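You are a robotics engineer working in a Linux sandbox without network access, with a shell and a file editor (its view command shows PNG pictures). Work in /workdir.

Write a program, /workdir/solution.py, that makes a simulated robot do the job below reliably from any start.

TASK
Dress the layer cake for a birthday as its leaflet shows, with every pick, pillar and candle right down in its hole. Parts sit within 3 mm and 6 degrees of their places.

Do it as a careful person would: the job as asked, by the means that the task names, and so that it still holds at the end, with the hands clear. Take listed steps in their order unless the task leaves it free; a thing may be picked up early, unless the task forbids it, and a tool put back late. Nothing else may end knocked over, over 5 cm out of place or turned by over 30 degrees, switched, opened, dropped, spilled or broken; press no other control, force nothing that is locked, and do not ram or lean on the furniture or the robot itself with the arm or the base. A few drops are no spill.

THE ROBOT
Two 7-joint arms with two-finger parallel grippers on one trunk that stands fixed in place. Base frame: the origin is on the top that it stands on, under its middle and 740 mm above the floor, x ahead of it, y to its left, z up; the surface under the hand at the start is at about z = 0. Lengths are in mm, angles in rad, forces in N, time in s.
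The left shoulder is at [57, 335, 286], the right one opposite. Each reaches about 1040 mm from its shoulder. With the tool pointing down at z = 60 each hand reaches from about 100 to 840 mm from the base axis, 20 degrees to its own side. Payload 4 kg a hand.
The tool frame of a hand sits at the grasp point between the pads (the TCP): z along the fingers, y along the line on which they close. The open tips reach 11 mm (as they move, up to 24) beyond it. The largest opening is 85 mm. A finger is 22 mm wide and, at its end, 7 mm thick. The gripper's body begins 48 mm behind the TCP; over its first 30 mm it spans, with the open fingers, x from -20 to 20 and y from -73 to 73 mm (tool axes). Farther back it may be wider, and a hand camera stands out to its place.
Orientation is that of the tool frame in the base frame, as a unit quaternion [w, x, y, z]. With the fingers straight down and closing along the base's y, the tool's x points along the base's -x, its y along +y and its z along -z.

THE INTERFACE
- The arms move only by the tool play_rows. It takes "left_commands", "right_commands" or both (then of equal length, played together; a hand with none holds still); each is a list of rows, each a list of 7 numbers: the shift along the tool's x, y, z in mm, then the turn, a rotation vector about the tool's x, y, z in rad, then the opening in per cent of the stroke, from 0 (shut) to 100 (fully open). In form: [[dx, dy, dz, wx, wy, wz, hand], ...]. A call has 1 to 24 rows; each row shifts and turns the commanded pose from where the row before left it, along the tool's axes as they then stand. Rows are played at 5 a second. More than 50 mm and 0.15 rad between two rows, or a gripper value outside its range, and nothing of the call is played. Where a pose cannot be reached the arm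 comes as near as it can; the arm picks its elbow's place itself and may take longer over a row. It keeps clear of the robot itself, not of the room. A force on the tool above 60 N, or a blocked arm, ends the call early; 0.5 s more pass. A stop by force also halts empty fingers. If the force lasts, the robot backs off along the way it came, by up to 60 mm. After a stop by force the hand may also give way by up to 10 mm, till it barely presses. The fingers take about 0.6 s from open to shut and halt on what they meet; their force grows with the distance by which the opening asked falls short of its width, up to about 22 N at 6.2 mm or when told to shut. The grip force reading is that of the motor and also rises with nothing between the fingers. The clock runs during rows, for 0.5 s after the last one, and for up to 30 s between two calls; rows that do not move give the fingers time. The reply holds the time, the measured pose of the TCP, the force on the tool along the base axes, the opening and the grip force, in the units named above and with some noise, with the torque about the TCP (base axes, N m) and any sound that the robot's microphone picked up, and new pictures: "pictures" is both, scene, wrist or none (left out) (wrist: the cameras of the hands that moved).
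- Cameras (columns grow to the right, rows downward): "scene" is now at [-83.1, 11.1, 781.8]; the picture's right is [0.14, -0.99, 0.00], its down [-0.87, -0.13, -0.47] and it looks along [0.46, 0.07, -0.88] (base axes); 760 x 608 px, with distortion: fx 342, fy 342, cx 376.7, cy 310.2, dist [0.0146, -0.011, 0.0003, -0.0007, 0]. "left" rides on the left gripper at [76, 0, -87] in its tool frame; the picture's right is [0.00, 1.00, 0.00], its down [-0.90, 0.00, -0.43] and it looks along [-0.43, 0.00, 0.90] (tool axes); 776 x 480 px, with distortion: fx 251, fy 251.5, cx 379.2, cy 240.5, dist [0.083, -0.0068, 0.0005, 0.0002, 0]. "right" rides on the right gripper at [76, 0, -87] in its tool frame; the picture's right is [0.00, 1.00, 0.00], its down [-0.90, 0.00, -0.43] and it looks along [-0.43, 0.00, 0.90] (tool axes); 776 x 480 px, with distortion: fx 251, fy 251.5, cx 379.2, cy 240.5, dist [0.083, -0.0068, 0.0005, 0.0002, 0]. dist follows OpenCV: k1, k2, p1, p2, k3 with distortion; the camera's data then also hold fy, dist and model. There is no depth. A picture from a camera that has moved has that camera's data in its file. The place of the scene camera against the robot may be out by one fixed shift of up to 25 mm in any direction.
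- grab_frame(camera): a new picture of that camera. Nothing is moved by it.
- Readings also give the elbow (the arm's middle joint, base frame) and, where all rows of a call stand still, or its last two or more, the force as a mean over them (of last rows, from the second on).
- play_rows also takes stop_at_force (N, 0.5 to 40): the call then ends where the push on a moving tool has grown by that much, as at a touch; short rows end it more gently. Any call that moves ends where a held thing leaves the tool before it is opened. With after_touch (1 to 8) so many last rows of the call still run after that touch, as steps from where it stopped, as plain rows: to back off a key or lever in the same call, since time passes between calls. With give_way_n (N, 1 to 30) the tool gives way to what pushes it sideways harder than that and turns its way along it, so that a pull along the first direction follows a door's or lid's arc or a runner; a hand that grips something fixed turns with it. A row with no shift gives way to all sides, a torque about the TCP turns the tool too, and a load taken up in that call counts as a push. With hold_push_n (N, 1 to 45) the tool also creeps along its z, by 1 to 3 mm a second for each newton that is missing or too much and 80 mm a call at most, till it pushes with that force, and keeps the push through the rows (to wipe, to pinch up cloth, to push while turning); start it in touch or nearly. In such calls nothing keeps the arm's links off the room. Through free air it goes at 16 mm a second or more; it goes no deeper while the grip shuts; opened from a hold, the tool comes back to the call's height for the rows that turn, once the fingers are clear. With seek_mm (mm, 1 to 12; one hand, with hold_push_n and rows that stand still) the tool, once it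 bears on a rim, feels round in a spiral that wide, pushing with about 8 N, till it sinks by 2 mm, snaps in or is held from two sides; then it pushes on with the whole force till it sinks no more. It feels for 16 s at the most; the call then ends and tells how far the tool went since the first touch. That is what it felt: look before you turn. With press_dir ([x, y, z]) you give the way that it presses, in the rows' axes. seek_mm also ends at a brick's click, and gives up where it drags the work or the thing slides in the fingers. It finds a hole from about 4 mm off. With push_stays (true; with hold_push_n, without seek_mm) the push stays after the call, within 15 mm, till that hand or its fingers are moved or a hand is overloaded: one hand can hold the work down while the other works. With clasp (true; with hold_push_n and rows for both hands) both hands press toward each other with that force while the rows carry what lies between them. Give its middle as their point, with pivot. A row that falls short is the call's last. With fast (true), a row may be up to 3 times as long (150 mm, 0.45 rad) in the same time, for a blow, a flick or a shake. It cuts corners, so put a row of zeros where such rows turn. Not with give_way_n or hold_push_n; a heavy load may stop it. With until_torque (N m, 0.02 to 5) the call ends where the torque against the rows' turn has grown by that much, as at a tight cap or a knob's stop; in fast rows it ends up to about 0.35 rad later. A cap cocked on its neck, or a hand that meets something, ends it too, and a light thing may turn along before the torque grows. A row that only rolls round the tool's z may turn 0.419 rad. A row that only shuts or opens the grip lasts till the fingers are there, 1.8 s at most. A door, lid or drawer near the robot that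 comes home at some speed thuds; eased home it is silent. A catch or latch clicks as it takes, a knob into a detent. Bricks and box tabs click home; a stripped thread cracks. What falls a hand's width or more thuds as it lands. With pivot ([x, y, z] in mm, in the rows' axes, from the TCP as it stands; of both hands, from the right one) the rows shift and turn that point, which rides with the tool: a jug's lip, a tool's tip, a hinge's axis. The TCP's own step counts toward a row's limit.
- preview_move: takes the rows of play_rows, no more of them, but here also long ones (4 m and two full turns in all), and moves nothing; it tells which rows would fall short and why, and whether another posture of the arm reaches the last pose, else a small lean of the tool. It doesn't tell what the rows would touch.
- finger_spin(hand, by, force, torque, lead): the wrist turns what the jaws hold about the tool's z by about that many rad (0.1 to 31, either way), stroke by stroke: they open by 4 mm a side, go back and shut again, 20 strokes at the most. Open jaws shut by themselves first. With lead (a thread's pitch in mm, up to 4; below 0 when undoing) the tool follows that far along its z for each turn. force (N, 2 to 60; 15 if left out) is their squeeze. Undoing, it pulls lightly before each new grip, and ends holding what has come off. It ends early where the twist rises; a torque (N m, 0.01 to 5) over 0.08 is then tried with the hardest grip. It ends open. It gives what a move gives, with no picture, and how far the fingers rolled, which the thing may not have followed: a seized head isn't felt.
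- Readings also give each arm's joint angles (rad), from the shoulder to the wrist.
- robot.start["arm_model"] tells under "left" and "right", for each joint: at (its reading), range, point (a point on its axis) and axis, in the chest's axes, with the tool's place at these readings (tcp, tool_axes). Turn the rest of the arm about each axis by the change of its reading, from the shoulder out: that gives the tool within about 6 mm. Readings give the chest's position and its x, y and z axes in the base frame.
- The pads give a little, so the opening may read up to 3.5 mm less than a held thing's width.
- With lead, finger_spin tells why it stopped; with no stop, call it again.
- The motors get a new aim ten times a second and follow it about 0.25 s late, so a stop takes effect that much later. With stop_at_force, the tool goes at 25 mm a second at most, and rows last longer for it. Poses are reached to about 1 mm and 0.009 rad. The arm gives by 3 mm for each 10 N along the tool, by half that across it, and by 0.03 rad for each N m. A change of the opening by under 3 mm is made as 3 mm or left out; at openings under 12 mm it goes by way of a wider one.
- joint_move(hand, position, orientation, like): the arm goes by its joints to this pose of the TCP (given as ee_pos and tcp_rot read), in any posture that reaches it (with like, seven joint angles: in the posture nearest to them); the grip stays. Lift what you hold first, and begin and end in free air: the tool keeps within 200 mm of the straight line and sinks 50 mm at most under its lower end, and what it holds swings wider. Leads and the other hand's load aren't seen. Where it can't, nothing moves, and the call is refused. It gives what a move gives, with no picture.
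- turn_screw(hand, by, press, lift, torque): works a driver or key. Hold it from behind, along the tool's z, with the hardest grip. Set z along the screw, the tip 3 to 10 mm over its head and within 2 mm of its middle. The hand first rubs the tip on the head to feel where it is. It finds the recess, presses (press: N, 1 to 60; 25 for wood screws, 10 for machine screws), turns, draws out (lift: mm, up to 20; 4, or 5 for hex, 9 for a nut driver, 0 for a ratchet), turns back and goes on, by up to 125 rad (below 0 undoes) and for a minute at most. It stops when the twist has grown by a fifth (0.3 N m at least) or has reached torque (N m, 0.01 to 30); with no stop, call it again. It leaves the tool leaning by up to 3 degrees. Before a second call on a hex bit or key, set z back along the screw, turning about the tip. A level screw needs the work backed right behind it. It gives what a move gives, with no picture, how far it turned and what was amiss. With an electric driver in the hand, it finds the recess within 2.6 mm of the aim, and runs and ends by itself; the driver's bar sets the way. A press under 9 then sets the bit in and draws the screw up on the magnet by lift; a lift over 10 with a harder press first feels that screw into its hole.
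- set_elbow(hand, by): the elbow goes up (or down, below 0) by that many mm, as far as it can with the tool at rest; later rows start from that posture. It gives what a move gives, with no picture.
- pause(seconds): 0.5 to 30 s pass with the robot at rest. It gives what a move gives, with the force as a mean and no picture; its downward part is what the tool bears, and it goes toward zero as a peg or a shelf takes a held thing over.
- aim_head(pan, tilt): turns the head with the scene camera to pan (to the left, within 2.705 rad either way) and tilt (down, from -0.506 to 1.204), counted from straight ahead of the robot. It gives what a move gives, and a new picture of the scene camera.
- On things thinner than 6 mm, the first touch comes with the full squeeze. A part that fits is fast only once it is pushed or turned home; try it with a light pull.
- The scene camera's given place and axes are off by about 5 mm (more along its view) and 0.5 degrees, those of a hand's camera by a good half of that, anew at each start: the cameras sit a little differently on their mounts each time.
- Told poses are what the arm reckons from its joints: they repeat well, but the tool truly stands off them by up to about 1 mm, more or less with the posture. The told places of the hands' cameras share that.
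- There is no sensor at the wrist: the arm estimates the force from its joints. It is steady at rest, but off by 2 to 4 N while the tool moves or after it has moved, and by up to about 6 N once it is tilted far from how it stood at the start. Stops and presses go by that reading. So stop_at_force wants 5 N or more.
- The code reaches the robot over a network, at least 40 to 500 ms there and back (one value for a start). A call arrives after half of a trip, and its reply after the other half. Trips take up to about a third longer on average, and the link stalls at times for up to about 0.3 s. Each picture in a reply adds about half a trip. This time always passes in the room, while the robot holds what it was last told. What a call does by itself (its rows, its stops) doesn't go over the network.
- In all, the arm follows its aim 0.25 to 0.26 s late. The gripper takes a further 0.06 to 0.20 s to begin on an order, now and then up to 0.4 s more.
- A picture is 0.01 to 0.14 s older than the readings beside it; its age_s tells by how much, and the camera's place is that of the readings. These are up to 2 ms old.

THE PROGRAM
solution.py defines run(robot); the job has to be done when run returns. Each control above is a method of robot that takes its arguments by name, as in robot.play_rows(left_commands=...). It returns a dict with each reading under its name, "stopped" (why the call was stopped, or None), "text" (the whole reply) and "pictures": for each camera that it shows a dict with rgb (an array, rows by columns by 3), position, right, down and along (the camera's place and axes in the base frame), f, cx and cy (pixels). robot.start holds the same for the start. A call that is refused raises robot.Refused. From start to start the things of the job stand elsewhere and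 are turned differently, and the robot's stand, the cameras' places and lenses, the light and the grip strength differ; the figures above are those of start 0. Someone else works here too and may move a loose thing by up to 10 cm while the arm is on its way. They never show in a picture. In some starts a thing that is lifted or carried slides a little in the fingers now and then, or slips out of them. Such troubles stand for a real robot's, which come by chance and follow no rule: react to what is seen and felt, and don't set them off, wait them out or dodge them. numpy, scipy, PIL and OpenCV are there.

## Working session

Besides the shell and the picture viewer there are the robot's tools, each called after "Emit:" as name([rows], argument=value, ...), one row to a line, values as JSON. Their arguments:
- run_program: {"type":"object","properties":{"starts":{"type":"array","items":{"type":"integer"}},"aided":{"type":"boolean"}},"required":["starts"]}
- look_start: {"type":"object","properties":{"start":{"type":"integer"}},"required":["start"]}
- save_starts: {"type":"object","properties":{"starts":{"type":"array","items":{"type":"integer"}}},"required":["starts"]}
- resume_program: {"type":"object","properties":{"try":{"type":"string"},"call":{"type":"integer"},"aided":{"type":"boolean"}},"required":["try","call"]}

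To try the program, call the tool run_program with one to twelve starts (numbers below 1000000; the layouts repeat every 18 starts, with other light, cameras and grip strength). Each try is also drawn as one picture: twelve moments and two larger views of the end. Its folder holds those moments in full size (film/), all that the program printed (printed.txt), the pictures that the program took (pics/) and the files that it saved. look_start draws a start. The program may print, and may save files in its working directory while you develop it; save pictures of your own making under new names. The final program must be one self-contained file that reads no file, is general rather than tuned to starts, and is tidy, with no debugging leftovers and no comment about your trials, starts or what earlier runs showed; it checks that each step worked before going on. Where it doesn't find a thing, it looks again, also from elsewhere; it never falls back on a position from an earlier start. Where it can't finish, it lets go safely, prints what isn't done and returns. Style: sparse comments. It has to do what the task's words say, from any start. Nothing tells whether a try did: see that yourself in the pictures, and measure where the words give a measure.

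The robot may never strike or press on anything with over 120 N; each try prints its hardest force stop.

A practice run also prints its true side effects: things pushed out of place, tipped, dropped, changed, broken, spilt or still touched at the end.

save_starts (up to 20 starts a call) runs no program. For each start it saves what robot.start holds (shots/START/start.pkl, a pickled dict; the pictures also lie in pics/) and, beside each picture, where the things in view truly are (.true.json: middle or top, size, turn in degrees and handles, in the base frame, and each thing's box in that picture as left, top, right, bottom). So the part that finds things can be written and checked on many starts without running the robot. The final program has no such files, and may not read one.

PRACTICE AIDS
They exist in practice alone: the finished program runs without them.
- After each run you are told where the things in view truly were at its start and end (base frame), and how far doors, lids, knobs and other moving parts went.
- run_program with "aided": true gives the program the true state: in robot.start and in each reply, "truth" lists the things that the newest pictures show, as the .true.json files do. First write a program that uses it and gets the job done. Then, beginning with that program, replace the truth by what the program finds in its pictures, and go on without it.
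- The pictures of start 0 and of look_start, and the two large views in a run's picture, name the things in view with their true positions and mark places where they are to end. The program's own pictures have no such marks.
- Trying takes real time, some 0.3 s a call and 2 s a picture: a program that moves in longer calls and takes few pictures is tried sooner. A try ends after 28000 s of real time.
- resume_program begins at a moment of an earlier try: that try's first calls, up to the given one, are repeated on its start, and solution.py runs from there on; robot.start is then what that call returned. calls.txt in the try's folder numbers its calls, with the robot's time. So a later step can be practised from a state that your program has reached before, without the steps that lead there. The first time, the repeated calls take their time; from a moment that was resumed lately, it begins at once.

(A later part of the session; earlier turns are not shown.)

View /workdir/v/all0.png

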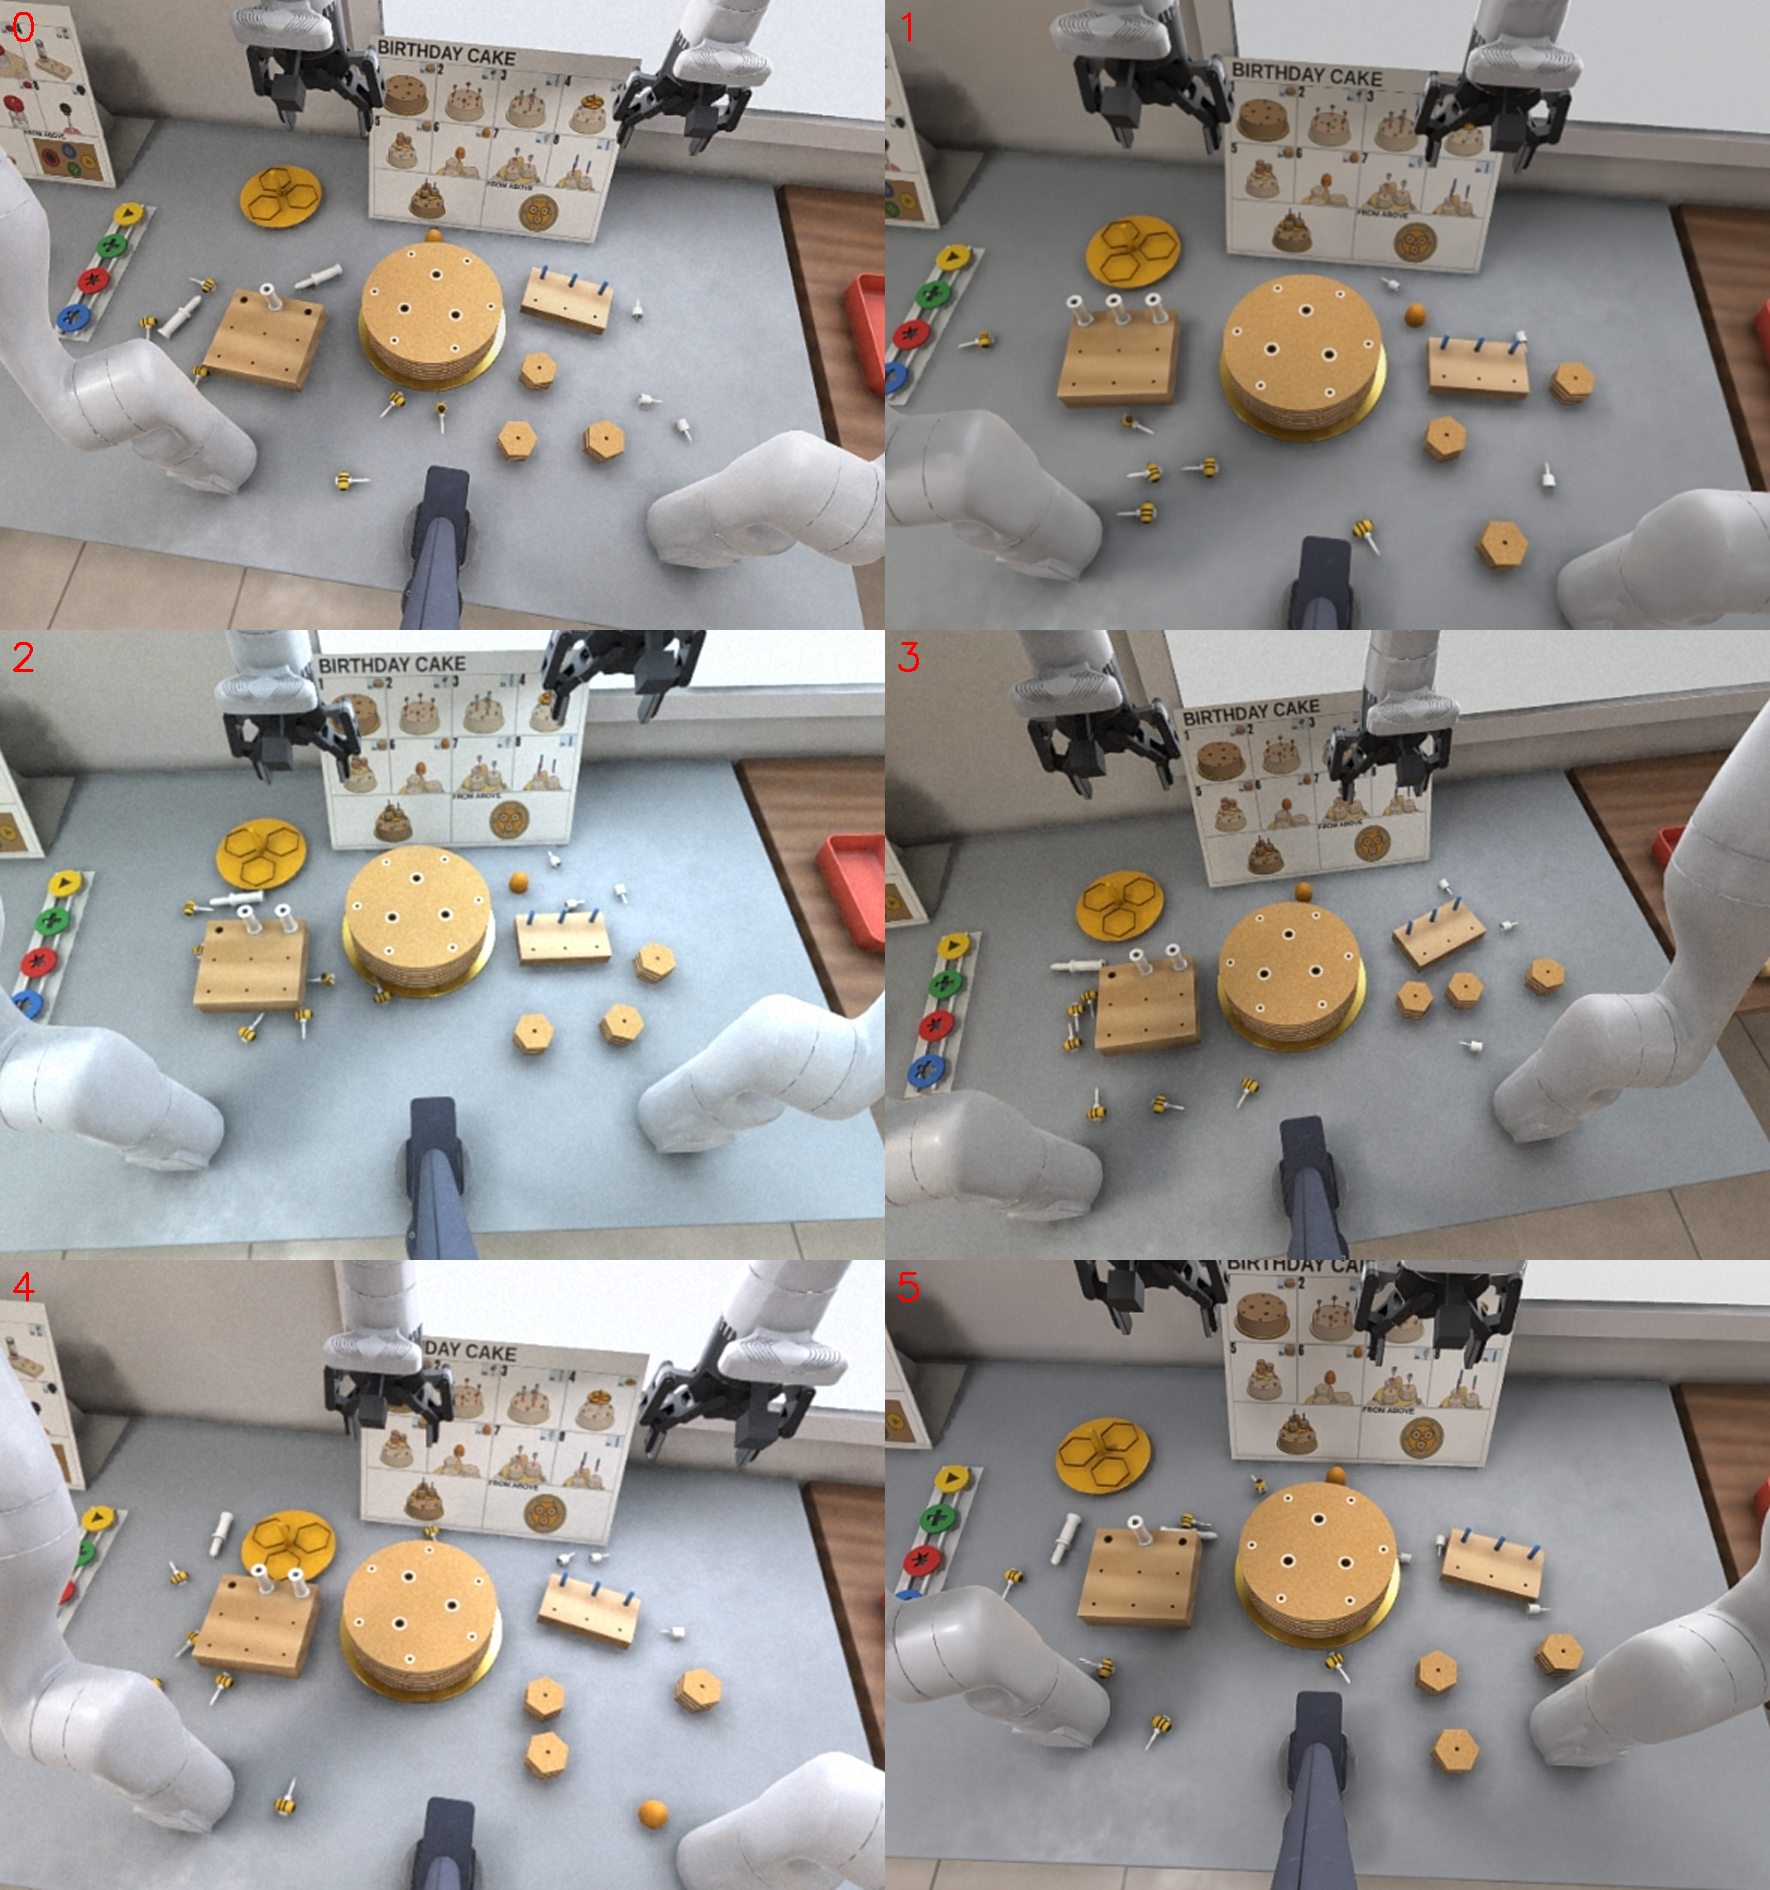

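View /workdir/v/all1.png

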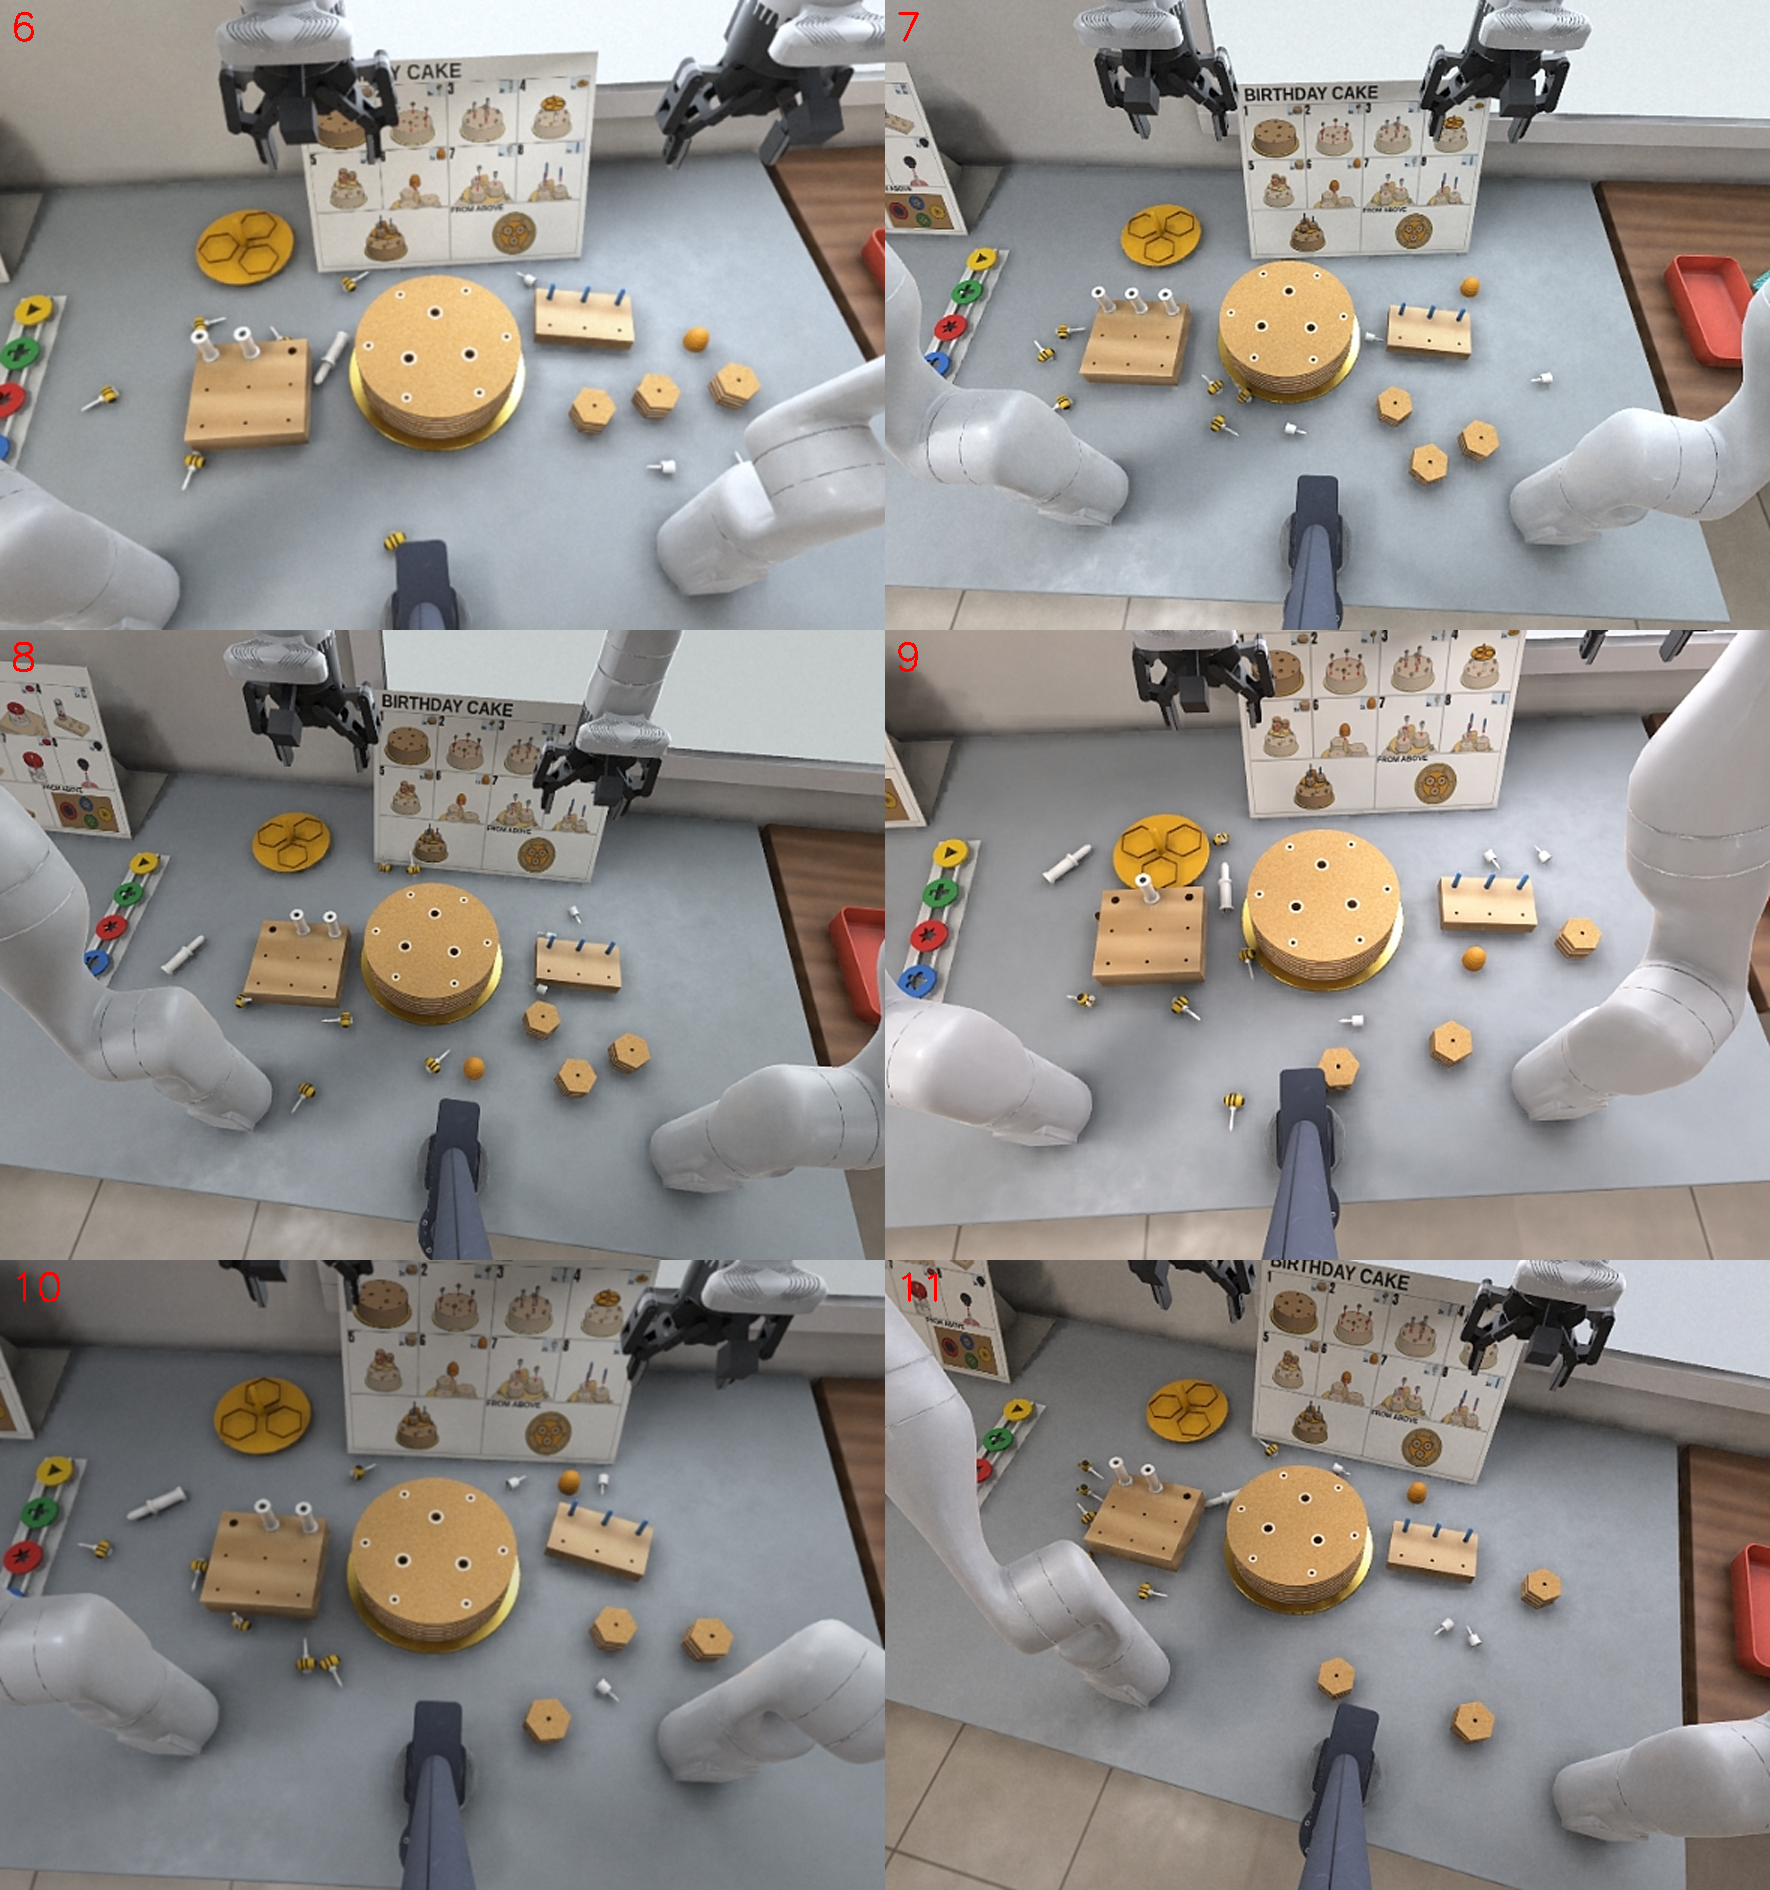

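View /workdir/v/all2.png

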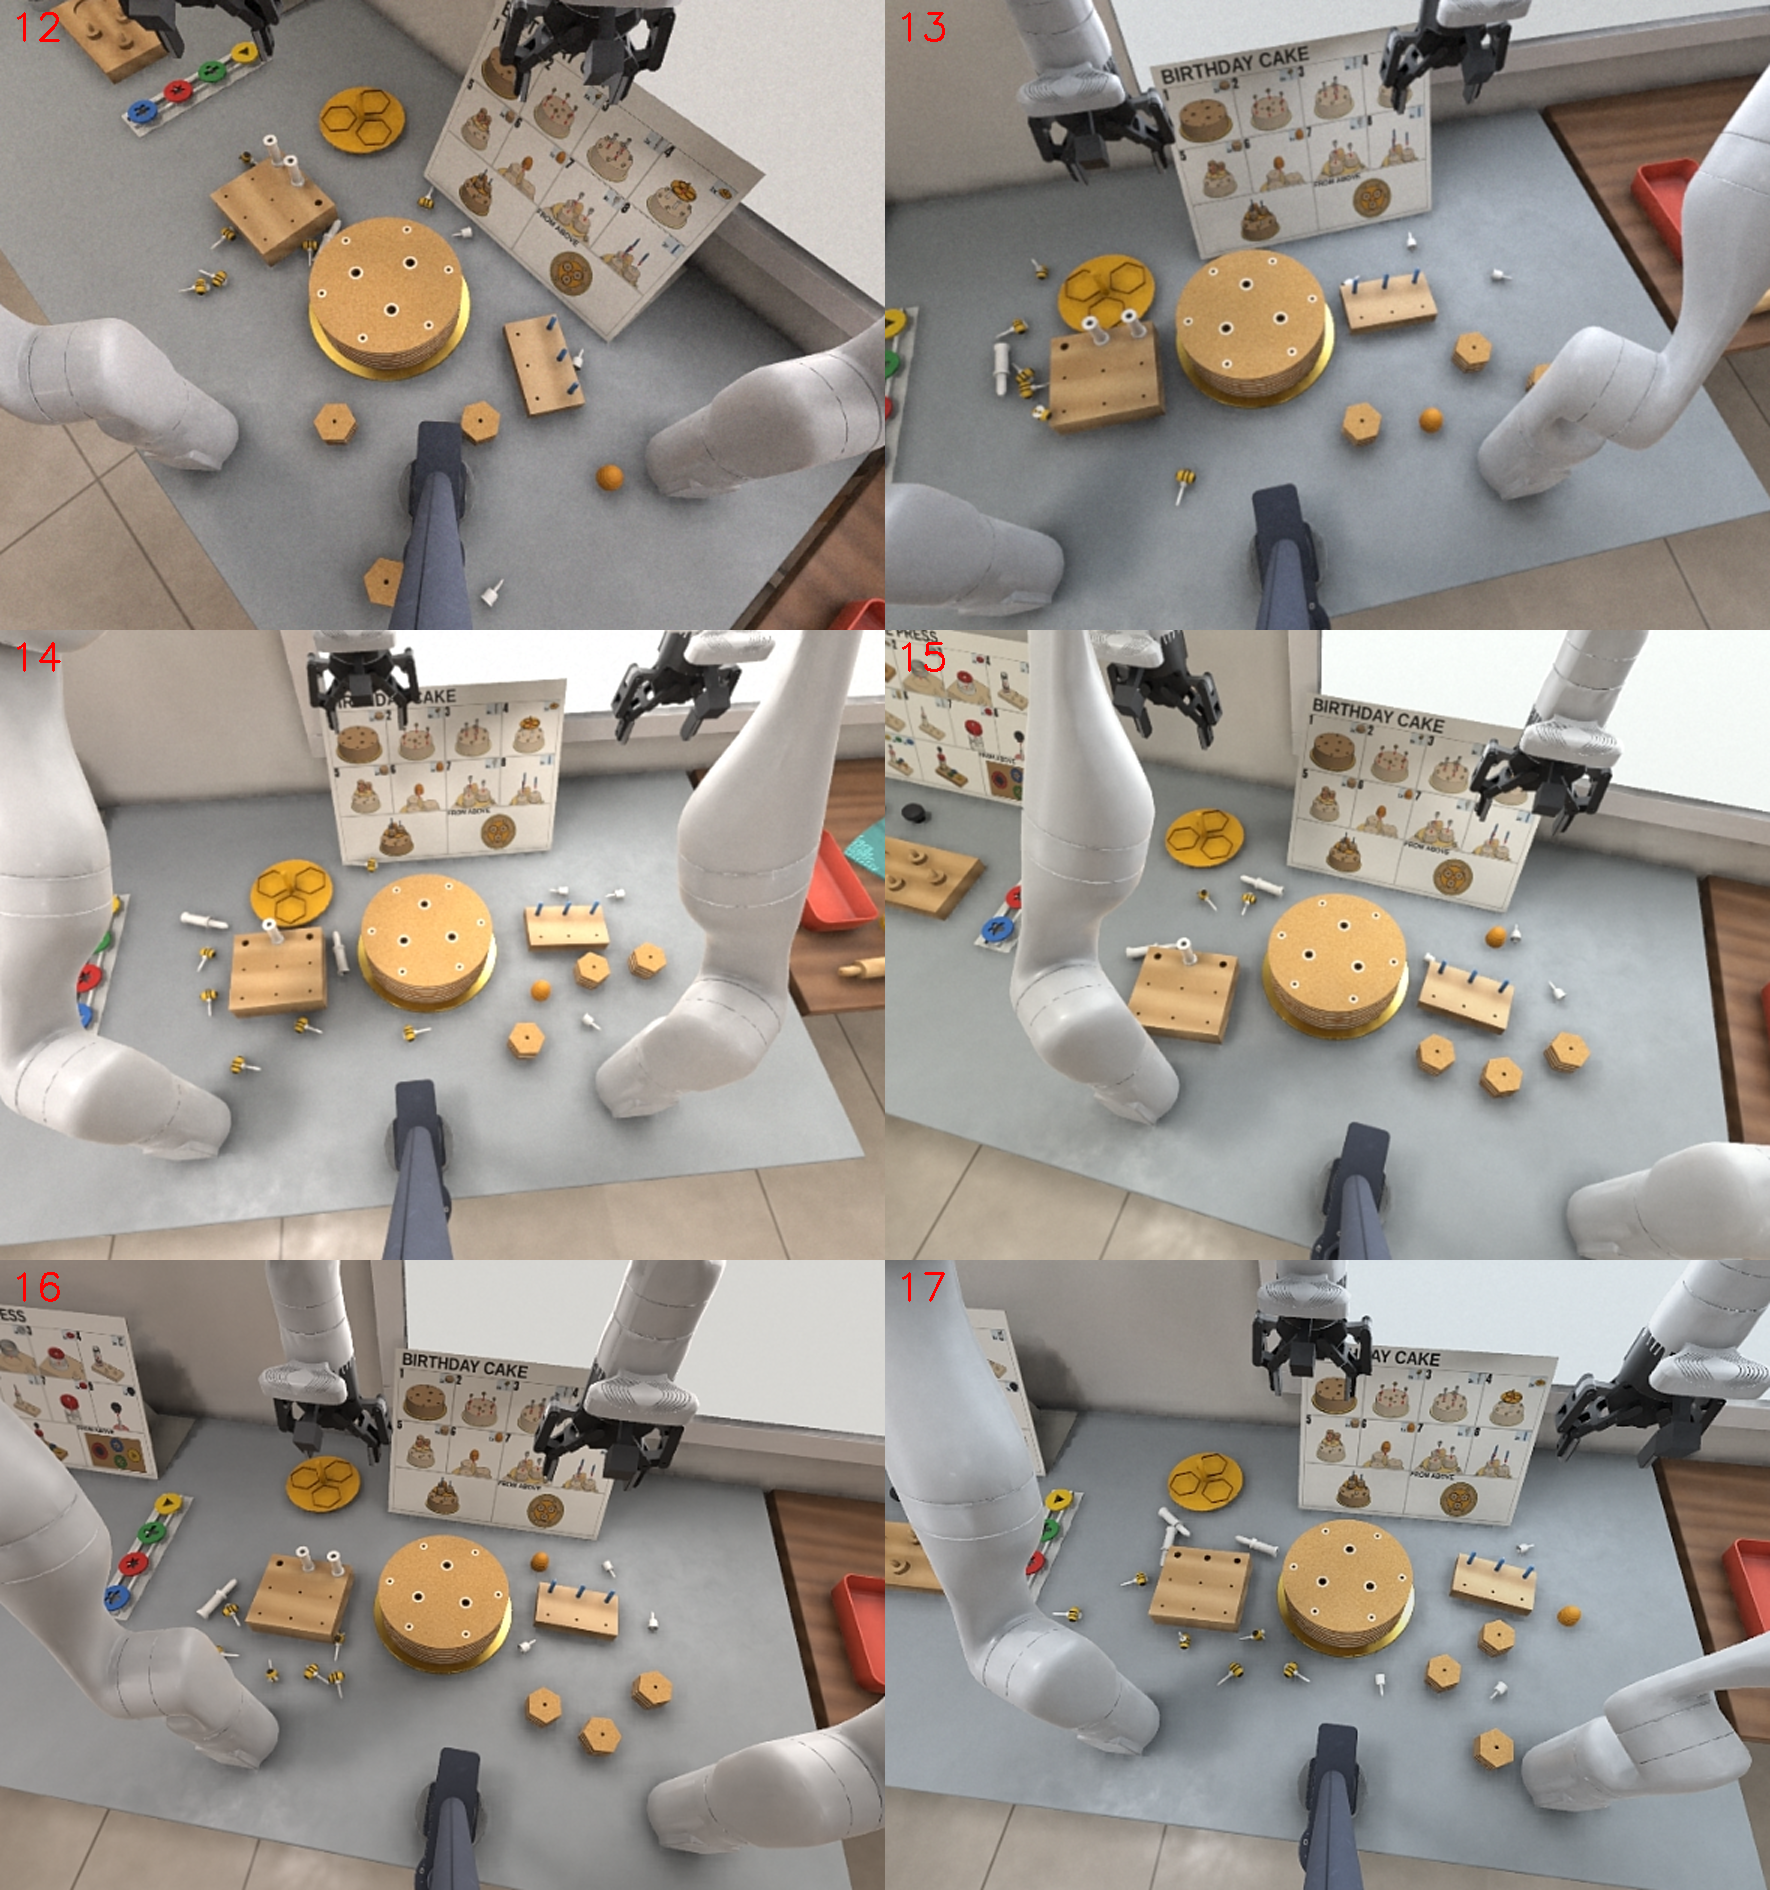

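```bash
cd /workdir; cat > dev.py <<'EOF'
import numpy as np, pickle
from scipy.spatial.transform import Rotation as Rot
CAM=np.array([76.,0,-87])
def unit(v):
    v=np.asarray(v,float); return v/np.linalg.norm(v)
def qR(q): return Rot.from_quat([q[1],q[2],q[3],q[0]]).as_matrix()
def Rq(R):
    q=Rot.from_matrix(R).as_quat(); return [float(q[3]),float(q[0]),float(q[1]),float(q[2])]
def frame(z,x):
    z=unit(z); x=np.asarray(x,float); x=unit(x-z*(x@z)); return np.column_stack([x,np.cross(z,x),z])
def down(deg):
    a=np.radians(deg); return frame([0,0,-1],[-np.cos(a),-np.sin(a),0])
class Arm:
    def __init__(s,robot,side):
        s.r=robot; s.side=side; s.read(robot.start); s.p,s.R=s.mp.copy(),s.mR.copy(); s.hand=100
    def read(s,o):
        s.o=o; s.mp=np.array(o[s.side+'_ee_pos']); s.mR=qR(o[s.side+'_tcp_rot']); s.q=o[s.side+'_joint angles']; s.w=o[s.side+'_gripper_width']; s.f=np.array(o[s.side+'_ft_force'])
    def rows(s,p,R,step=45,turn=0.14):
        p=np.asarray(p,float); rv=Rot.from_matrix(s.R.T@R).as_rotvec()
        n=int(max(1,np.ceil(np.linalg.norm(p-s.p)/step),np.ceil(np.linalg.norm(rv)/turn)))
        out=[]; Rc=s.R
        for i in range(n):
            out.append([*map(float,Rc.T@(p-s.p)/n),*map(float,rv/n),s.hand]); Rc=Rc@Rot.from_rotvec(rv/n).as_matrix()
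        return out
    def go(s,p,R=None,hand=None,pics=None,step=45,turn=0.14,still=0,**kw):
        R=s.R if R is None else R
        if hand is not None: s.hand=float(hand)
        rows=s.rows(p,R,step,turn)+[[0,0,0,0,0,0,s.hand]]*still
        for i in range(0,len(rows),24):
            k=dict(kw)
            if pics and i+24>=len(rows): k['pictures']=pics
            o=s.r.play_rows(**{s.side+'_commands':rows[i:i+24]},**k)
            s.read(o)
            if o['stopped']: break
        s.p,s.R=np.array(p,float),R
        print(s.side,'go',np.round(p,1),'err',np.round(s.mp-s.p,1),np.round(Rot.from_matrix(s.R.T@s.mR).as_rotvec(),3),'w',s.w,'f',s.f,'q',s.q,o['stopped'])
        if o['stopped']: s.p,s.R=s.mp.copy(),s.mR.copy()
        return o
    def jm(s,p,R,like=None):
        kw={} if like is None else dict(like=[float(a) for a in like])
        o=s.r.joint_move(hand=s.side,position=[float(a) for a in p],orientation=Rq(R),**kw)
        s.read(o); s.p,s.R=np.array(p,float),R
        print(s.side,'jm',np.round(p,1),'err',np.round(s.mp-s.p,1),np.round(Rot.from_matrix(s.R.T@s.mR).as_rotvec(),3),'q',s.q,o['stopped'],o['time'])
        return o
EOF
cat > solution.py <<'EOF'
import sys,os,time
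sys.path.insert(0,'/workdir')
from dev import *
def run(robot):
    print(os.getcwd(), [a for a in dir(robot) if not a.startswith('_')])
    L,R=Arm(robot,'left'),Arm(robot,'right')
    R.go([400,-420,300],down(0))
    o=L.go([400,200,330],down(0)); print(o['text'])
    t=time.time()
    Rl=frame([0.77,0,-0.64],[0,0,1])
    L.jm([450,150,330],Rl)
    for x,z in ((575,215),(535,125)):
        for y in (150,50,-50,-150):
            L.go([x,y,z],Rl,pics='wrist')
        L.go([480,-150,260],Rl)
        L.go([480,150,260],Rl)
    print(time.time()-t)
    o=L.go([450,0,300],Rl,pics='both'); print(o['text'])
    print(robot.preview_move(left_commands=[[0,0,900,0,0,0,100]]))
EOF
```

```text
(no output)
```

Emit:
run_program(starts=[0], aided=true)

```text
start 0: the program ran to its end; ended at 34 s after 17 calls; force stops 0; side effects: none; picture: runs/003_start0/film.png
truly, at the start (base frame, mm): layer cake middle [335.0, 60.0, 39.0], turned -90.0 degrees; cake pillar middle [281.0, 478.0, 11.0], turned -116.0 degrees; cake pillar middle [307.0, 314.0, 50.0], turned -94.0 degrees; cake pillar middle [387.0, 270.0, 11.0], turned 38.0 degrees; honeycomb plate middle [560.0, 385.0, 37.0], turned -119.0 degrees; hexagon cake middle [262.0, -119.0, 18.0], turned -102.0 degrees; candle holder middle [244.0, -297.0, 8.0], turned 180.0 degrees; birthday candle middle [436.0, -116.0, 36.0], turned -100.0 degrees; hexagon cake middle [146.0, -93.0, 18.0], turned -114.0 degrees; candle holder middle [409.0, -283.0, 8.0], turned -93.0 degrees; birthday candle middle [427.0, -166.0, 36.0], turned -100.0 degrees; hexagon cake middle [164.0, -220.0, 18.0], turned 29.0 degrees; candle holder middle [202.0, -346.0, 8.0], turned 116.0 degrees; birthday candle middle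 [418.0, -215.0, 36.0], turned -100.0 degrees; sugar bee middle [175.0, 102.0, 8.0], turned -122.0 degrees; sugar bee middle [248.0, 524.0, 8.0], turned -68.0 degrees
truly, at the end (base frame, mm): layer cake middle [335.0, 60.0, 39.0], turned -90.0 degrees; cake pillar middle [281.0, 478.0, 11.0], turned -116.0 degrees; cake pillar middle [307.0, 314.0, 50.0], turned -94.0 degrees; cake pillar middle [387.0, 270.0, 11.0], turned 38.0 degrees; honeycomb plate middle [560.0, 385.0, 37.0], turned -119.0 degrees; hexagon cake middle [262.0, -119.0, 18.0], turned -102.0 degrees; candle holder middle [244.0, -297.0, 8.0], turned 180.0 degrees; birthday candle middle [436.0, -116.0, 36.0], turned -100.0 degrees; hexagon cake middle [146.0, -93.0, 18.0], turned -114.0 degrees; candle holder middle [409.0, -283.0, 8.0], turned -93.0 degrees; birthday candle middle [427.0, -166.0, 36.0], turned -100.0 degrees; hexagon cake middle [164.0, -220.0, 18.0], turned 29.0 degrees; candle holder middle [202.0, -346.0, 8.0], turned 116.0 degrees; birthday candle middle [418.0, -215.0, 36.0], turned -100.0 degrees; sugar bee middle [175.0, 102.0, 8.0], turned -122.0 degrees; sugar bee middle [168.0, 21.0, 9.0], turned 12.0 degrees
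 276.0 mm and 0.0 rad; no clear posture reaches the last pose from here)', 'left hand would fall short': 'row 1 (row 1: joint 4 at its end (1 is at the shoulder); short by 276.0 mm and 0.0 rad; no clear posture reaches the last pose from here)', 'truth': [{'name': 'layer cake', 'centre': [335.0, 60.0, 39.0], 'size': [250.0, 250.0, 78.0], 'yaw': -90.0, 'tilt': 0, 'foot_top_z': [0.0, 78.0]}, {'name': 'cake pillar', 'centre': [281.0, 478.0, 11.0], 'size': [22.0, 22.0, 86.0], 'yaw': -116.0, 'tilt': 91, 'foot_top_z': [-4.0, 25.0]}, {'name': 'cake pillar', 'centre': [307.0, 314.0, 50.0], 'size': [22.0, 22.0, 86.0], 'yaw': -94.0, 'tilt': 0, 'foot_top_z': [7.0, 93.0]}, {'name': 'cake pillar', 'centre': [387.0, 270.0, 11.0], 'size': [22.0, 22.0, 86.0], 'yaw': 38.0, 'tilt': 91, 'foot_top_z': [-1.0, 23.0]}, {'name': 'honeycomb plate', 'centre': [560.0, 385.0, 37.0], 'size': [154.0, 154.0, 73.0], 'yaw': -119.0, 'tilt': 0, 'foot_top_z': [0.0, 73.0]}, {'name': 'hexagon cake', 'centre': [262.0, -119.0, 18.0], 'size': [50.0, 58.0, 36.0], 'yaw': -102.0, 'tilt': 0, 'foot_top_z': [0.0, 36.0]}, {'name': 'candle holder', 'centre': [244.0, -297.0, 8.0], 'size': [16.0, 16.0, 33.0], 'yaw': 180.0, 'tilt': 90, 'foot_top_z': [0.0, 16.0]}, {'name': 'birthday candle', 'centre': [436.0, -116.0, 36.0], 'size': [8.0, 8.0, 59.0], 'yaw': -100.0, 'tilt': 0, 'foot_top_z': [6.0, 65.0]}, {'name': 'hexagon cake', 'centre': [146.0, -93.0, 18.0], 'size': [50.0, 58.0, 36.0], 'yaw': -114.0, 'tilt': 0, 'foot_top_z': [0.0, 36.0]}, {'name': 'candle holder', 'centre': [409.0, -283.0, 8.0], 'size': [16.0, 16.0, 33.0], 'yaw': -93.0, 'tilt': 90, 'foot_top_z': [0.0, 16.0]}, {'name': 'birthday candle', 'centre': [427.0, -166.0, 36.0], 'size': [8.0, 8.0, 59.0], 'yaw': -100.0, 'tilt': 0, 'foot_top_z': [6.0, 65.0]}, {'name':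 'hexagon cake', 'centre': [164.0, -220.0, 18.0], 'size': [50.0, 58.0, 36.0], 'yaw': 29.0, 'tilt': 0, 'foot_top_z': [0.0, 36.0]}, {'name': 'candle holder', 'centre': [202.0, -346.0, 8.0], 'size': [16.0, 16.0, 33.0], 'yaw': 116.0, 'tilt': 90, 'foot_top_z': [0.0, 16.0]}, {'name': 'birthday candle', 'centre': [418.0, -215.0, 36.0], 'size': [8.0, 8.0, 59.0], 'yaw': -100.0, 'tilt': 0, 'foot_top_z': [6.0, 65.0]}, {'name': 'sugar bee', 'centre': [175.0, 102.0, 8.0], 'size': [28.0, 16.0, 47.0], 'yaw': -122.0, 'tilt': 90, 'foot_top_z': [0.0, 16.0]}, {'name': 'sugar bee', 'centre': [168.0, 21.0, 9.0], 'size': [28.0, 16.0, 47.0], 'yaw': 12.0, 'tilt': 70, 'foot_top_z': [-12.0, 30.0]}], 'pictures': {}}
```

```bash
cd /workdir; ls runs/003_start0 runs/003_start0/pics; cut -c1-420 runs/003_start0/printed.txt | head -70; head -c 600 runs/003_start0/calls.txt
```

```text
runs/003_start0:
calls.txt
film
film.png
pics
printed.txt
solution.py

runs/003_start0/pics:
000_left.json
000_left.png
000_right.json
000_right.png
000_scene.json
000_scene.png
005_left.json
005_left.png
006_left.json
006_left.png
007_left.json
007_left.png
009_left.json
009_left.png
013_left.json
013_left.png
014_left.json
014_left.png
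015_left.json
015_left.png
016_left.json
016_left.png
020_left.json
020_left.png
020_scene.json
020_scene.png
/workdir/runs/003_start0 ['Refused', 'start']
right go [ 400 -420  300] err [-0.6 -0.2  0.3] [-0.004 -0.006 -0.002] w 85.1 f [ 0.7  0.9 -1. ] q [-1.279, 0.431, -1.424, 1.728, 0.433, 1.36, 2.92] None
left go [400 200 330] err [-0.1 -0.3  0.4] [-0.002  0.    -0.002] w 85.1 f [0.  1.1 0.7] q [-0.611, 0.468, -1.459, 1.613, 0.468, 1.485, 2.26] None
time: 2.5
left_ee_pos: [399.9, 199.7, 330.4]
left_tcp_rot: [0.0, -0.001, 1.0, 0.001]
left_ft_force: [0.0, 1.1, 0.7]
left_ft_torque: [0.0, 0.0, -0.21]
left_gripper_width: 85.1
left_grip_force: 0.1
left_joint angles: [-0.611, 0.468, -1.459, 1.613, 0.468, 1.485, 2.26]
left_elbow: [204.0, 445.0, 664.0]
right_ee_pos: [399.4, -420.3, 300.0]
right_tcp_rot: [0.001, 0.0, 1.0, 0.0]
right_ft_force: [0.6, 0.6, -1.3]
right_ft_torque: [0.17, 0.25, 0.02]
right_gripper_width: 85.1
right_grip_force: 0.1
right_joint angles: [-1.272, 0.431, -1.419, 1.726, 0.435, 1.365, 2.916]
right_elbow: [100.1, -496.0, 671.2]
left joints allow a turn about the tool's z of: [1.396, -5.76]
chest position: [0.1, -0.2, 285.7]
chest axes: [[1.0, 0.0, 0.0], [0.0, 1.0, 0.0], [0.0, 0.0, 1.0]]
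head pan, tilt: [0.145, 1.082]
left jm [450 150 330] err [0.  0.4 0.2] [-0.002 -0.002  0.004] q [-1.052, -0.726, -1.11, 2.206, -1.004, 0.527, 0.454] None 8.5
left go [575 150 215] err [ 0.1  0.2 -0.6] [ 0.    -0.002  0.004] w 85.1 f [ 0.4  1.2 -0.7] q [-2.244, -0.424, -2.628, 2.166, -0.757, -0.262, 0.309] None
left go [575  50 215] err [ 0.1 -0.7  0.2] [-0.004  0.003  0.   ] w 85.1 f [1.8 0.4 0.3] q [-1.682, -0.747, -2.028, 1.957, -1.248, 0.115, 0.459] None
left go [575 -50 215] err [-0.4  0.3 -0.6] [ 0.001  0.003 -0.002] w 85.1 f [2.3 2.1 0.6] q [-1.524, -1.073, -1.735, 1.695, -1.058, 0.489, -0.037] None
left go [ 575 -150  215] err [0.  0.5 0. ] [0.002 0.003 0.001] w 85.1 f [1.8 1.9 0.4] q [-1.532, -1.246, -1.627, 1.365, -0.951, 0.744, -0.379] None
left go [ 480 -150  260] err [0.4 0.2 0.4] [-0.004  0.003  0.   ] w 85.1 f [2.4 0.5 0.4] q [-1.372, -0.908, -1.962, 1.487, -0.157, 0.628, -0.937] None
left go [480 150 260] err [0.1 0.5 0.2] [-0.002  0.003 -0.001] w 85.1 f [1.5 0.5 1.5] q [-1.335, -0.436, -1.714, 2.3, 0.019, -0.017, -0.595] None
left go [535 150 125] err [ 0.1  0.9 -0.6] [-0.002  0.003 -0.001] w 85.1 f [ 0.8  0.9 -0.1] q [-1.944, -0.78, -2.258, 2.335, 0.098, -0.51, -0.819] None
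left go [535  50 125] err [-0.4  0.3 -0.3] [0.    0.003 0.   ] w 85.1 f [1.3 1.6 0.2] q [-1.707, -0.869, -2.213, 2.11, -0.07, -0.199, -0.867] None
left go [535 -50 125] err [ 0.3  0.3 -0.6] [0.    0.003 0.   ] w 85.1 f [1.4 1.6 1. ] q [-1.581, -0.988, -2.164, 1.834, -0.166, 0.089, -0.923] None
left go [ 535 -150  125] err [ 0.2  1.  -0.1] [0.002 0.003 0.001] w 85.1 f [ 0.5  1.5 -0.4] q [-1.545, -1.117, -2.119, 1.506, -0.222, 0.377, -0.995] None
left go [ 480 -150  260] err [0.4 0.6 0.2] [-0.004  0.001  0.   ] w 85.1 f [1.6 1.1 0. ] q [-1.379, -0.897, -1.981, 1.487, -0.126, 0.625, -0.962] None
left go [480 150 260] err [ 0.1  1.3 -0.1] [-0.002  0.003 -0.001] w 85.1 f [1.3 1.9 0.1] q [-1.339, -0.436, -1.716, 2.302, 0.054, -0.019, -0.628] None
22.843066215515137
left go [450   0 300] err [0.8 2.4 0.2] [-0.002  0.003 -0.001] w 85.1 f [ 2.2 -0.1  0.2] q [-1.136, -0.639, -1.731, 1.936, -0.019, 0.417, -0.843] None
time: 33.6
left_ee_pos: [450.8, 2.4, 300.2]
left_tcp_rot: [0.001, 0.905, 0.0, 0.426]
left_ft_force: [2.2, -0.1, 0.2]
left_ft_torque: [0.1, 0.27, 0.02]
left_gripper_width: 85.1
left_grip_force: 0.0
left_joint angles: [-1.136, -0.639, -1.731, 1.936, -0.019, 0.417, -0.843]
left_elbow: [-58.9, 102.9, 620.0]
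right_ee_pos: [399.4, -420.2, 300.1]
right_tcp_rot: [0.001, 0.0, 1.0, 0.0]
right_ft_force: [1.3, -0.4, -2.0]
right_ft_torque: [0.19, 0.32, -0.03]
right_gripper_width: 85.1
right_grip_force: 0.2
right_joint angles: [-1.272, 0.431, -1.419, 1.726, 0.435, 1.363, 2.916]
right_elbow: [99.7, -495.0, 671.0]
left joints allow a turn about the tool's z of: [4.887, -0.698]
chest position: [0.1, -0.2, 285.7]
chest axes: [[1.0, 0.0, 0.0], [0.0, 1.0, 0.0], [0.0, 0.0, 1.0]]
head pan, tilt: [0.145, 1.082]
{'stopped': None, 'text': 'left hand would fall short: row 1 (row 1: joint 4 at its end (1 is at the shoulder); short by 276.0 mm and 0.0 rad; no clear posture reaches the last pose from here)', 'left hand would fall short': 'row 1 (row 1: joint 4 at its end (1 is at the shoulder); short by 276.0 mm and 0.0 rad; no clear posture reaches the last pose from here)', 'truth': [{'name': 'layer cake', 'centre': [335.0, 60.
1 1.6 s play_rows
2 2.5 s play_rows
3 8.5 s joint_move
4 11.1 s play_rows
5 12.8 s play_rows
6 14.1 s play_rows
7 15.3 s play_rows
8 18.5 s play_rows
9 21.2 s play_rows
10 23.4 s play_rows
11 24.6 s play_rows
12 25.9 s play_rows
13 27.1 s play_rows
14 28.7 s play_rows
15 31.5 s play_rows
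16 33.6 s play_rows
17 33.8 s preview_move
```

View /workdir/runs/003_start0/film.png

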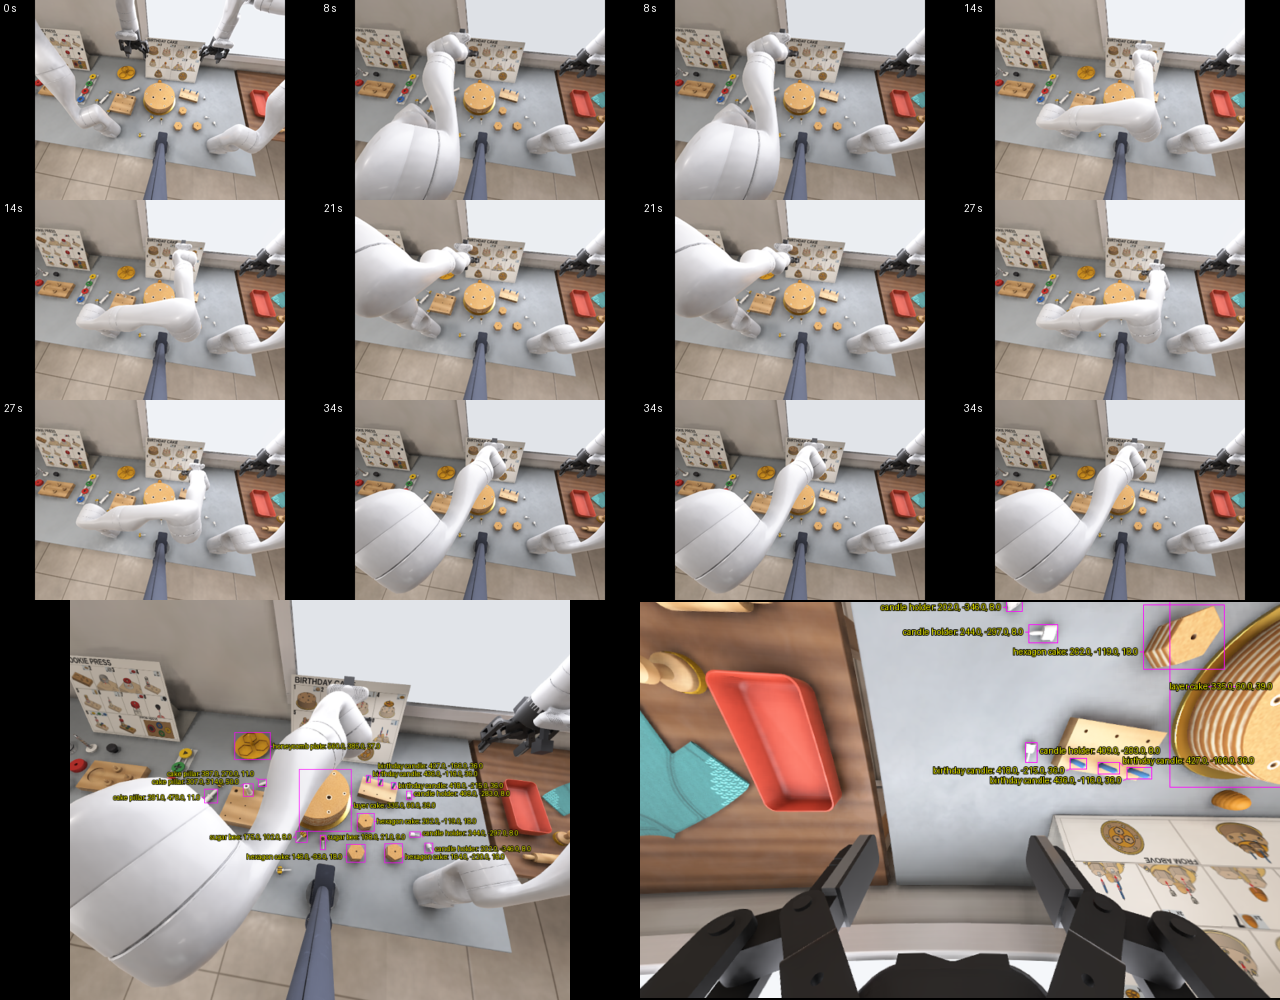

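```bash
cd /workdir; python3 -c "
import cv2, numpy as np, json, glob
K=np.array([[251,0,379.2],[0,251.5,240.5],[0,0,1]]);D=np.array([0.083,-0.0068,0.0005,0.0002,0])
fs=['005','006','007','009','013','014','015','016']
ims=[cv2.imread(f'runs/003_start0/pics/{f}_left.png')[0:330,100:660] for f in fs]
ims=[cv2.resize(i,None,fx=1.6,fy=1.6,interpolation=cv2.INTER_CUBIC) for i in ims]
cv2.imwrite('v/a.png',np.vstack([np.hstack(ims[j:j+2]) for j in (0,2)]))
cv2.imwrite('v/b.png',np.vstack([np.hstack(ims[j:j+2]) for j in (4,6)]))
"
```

```text
(no output)
```

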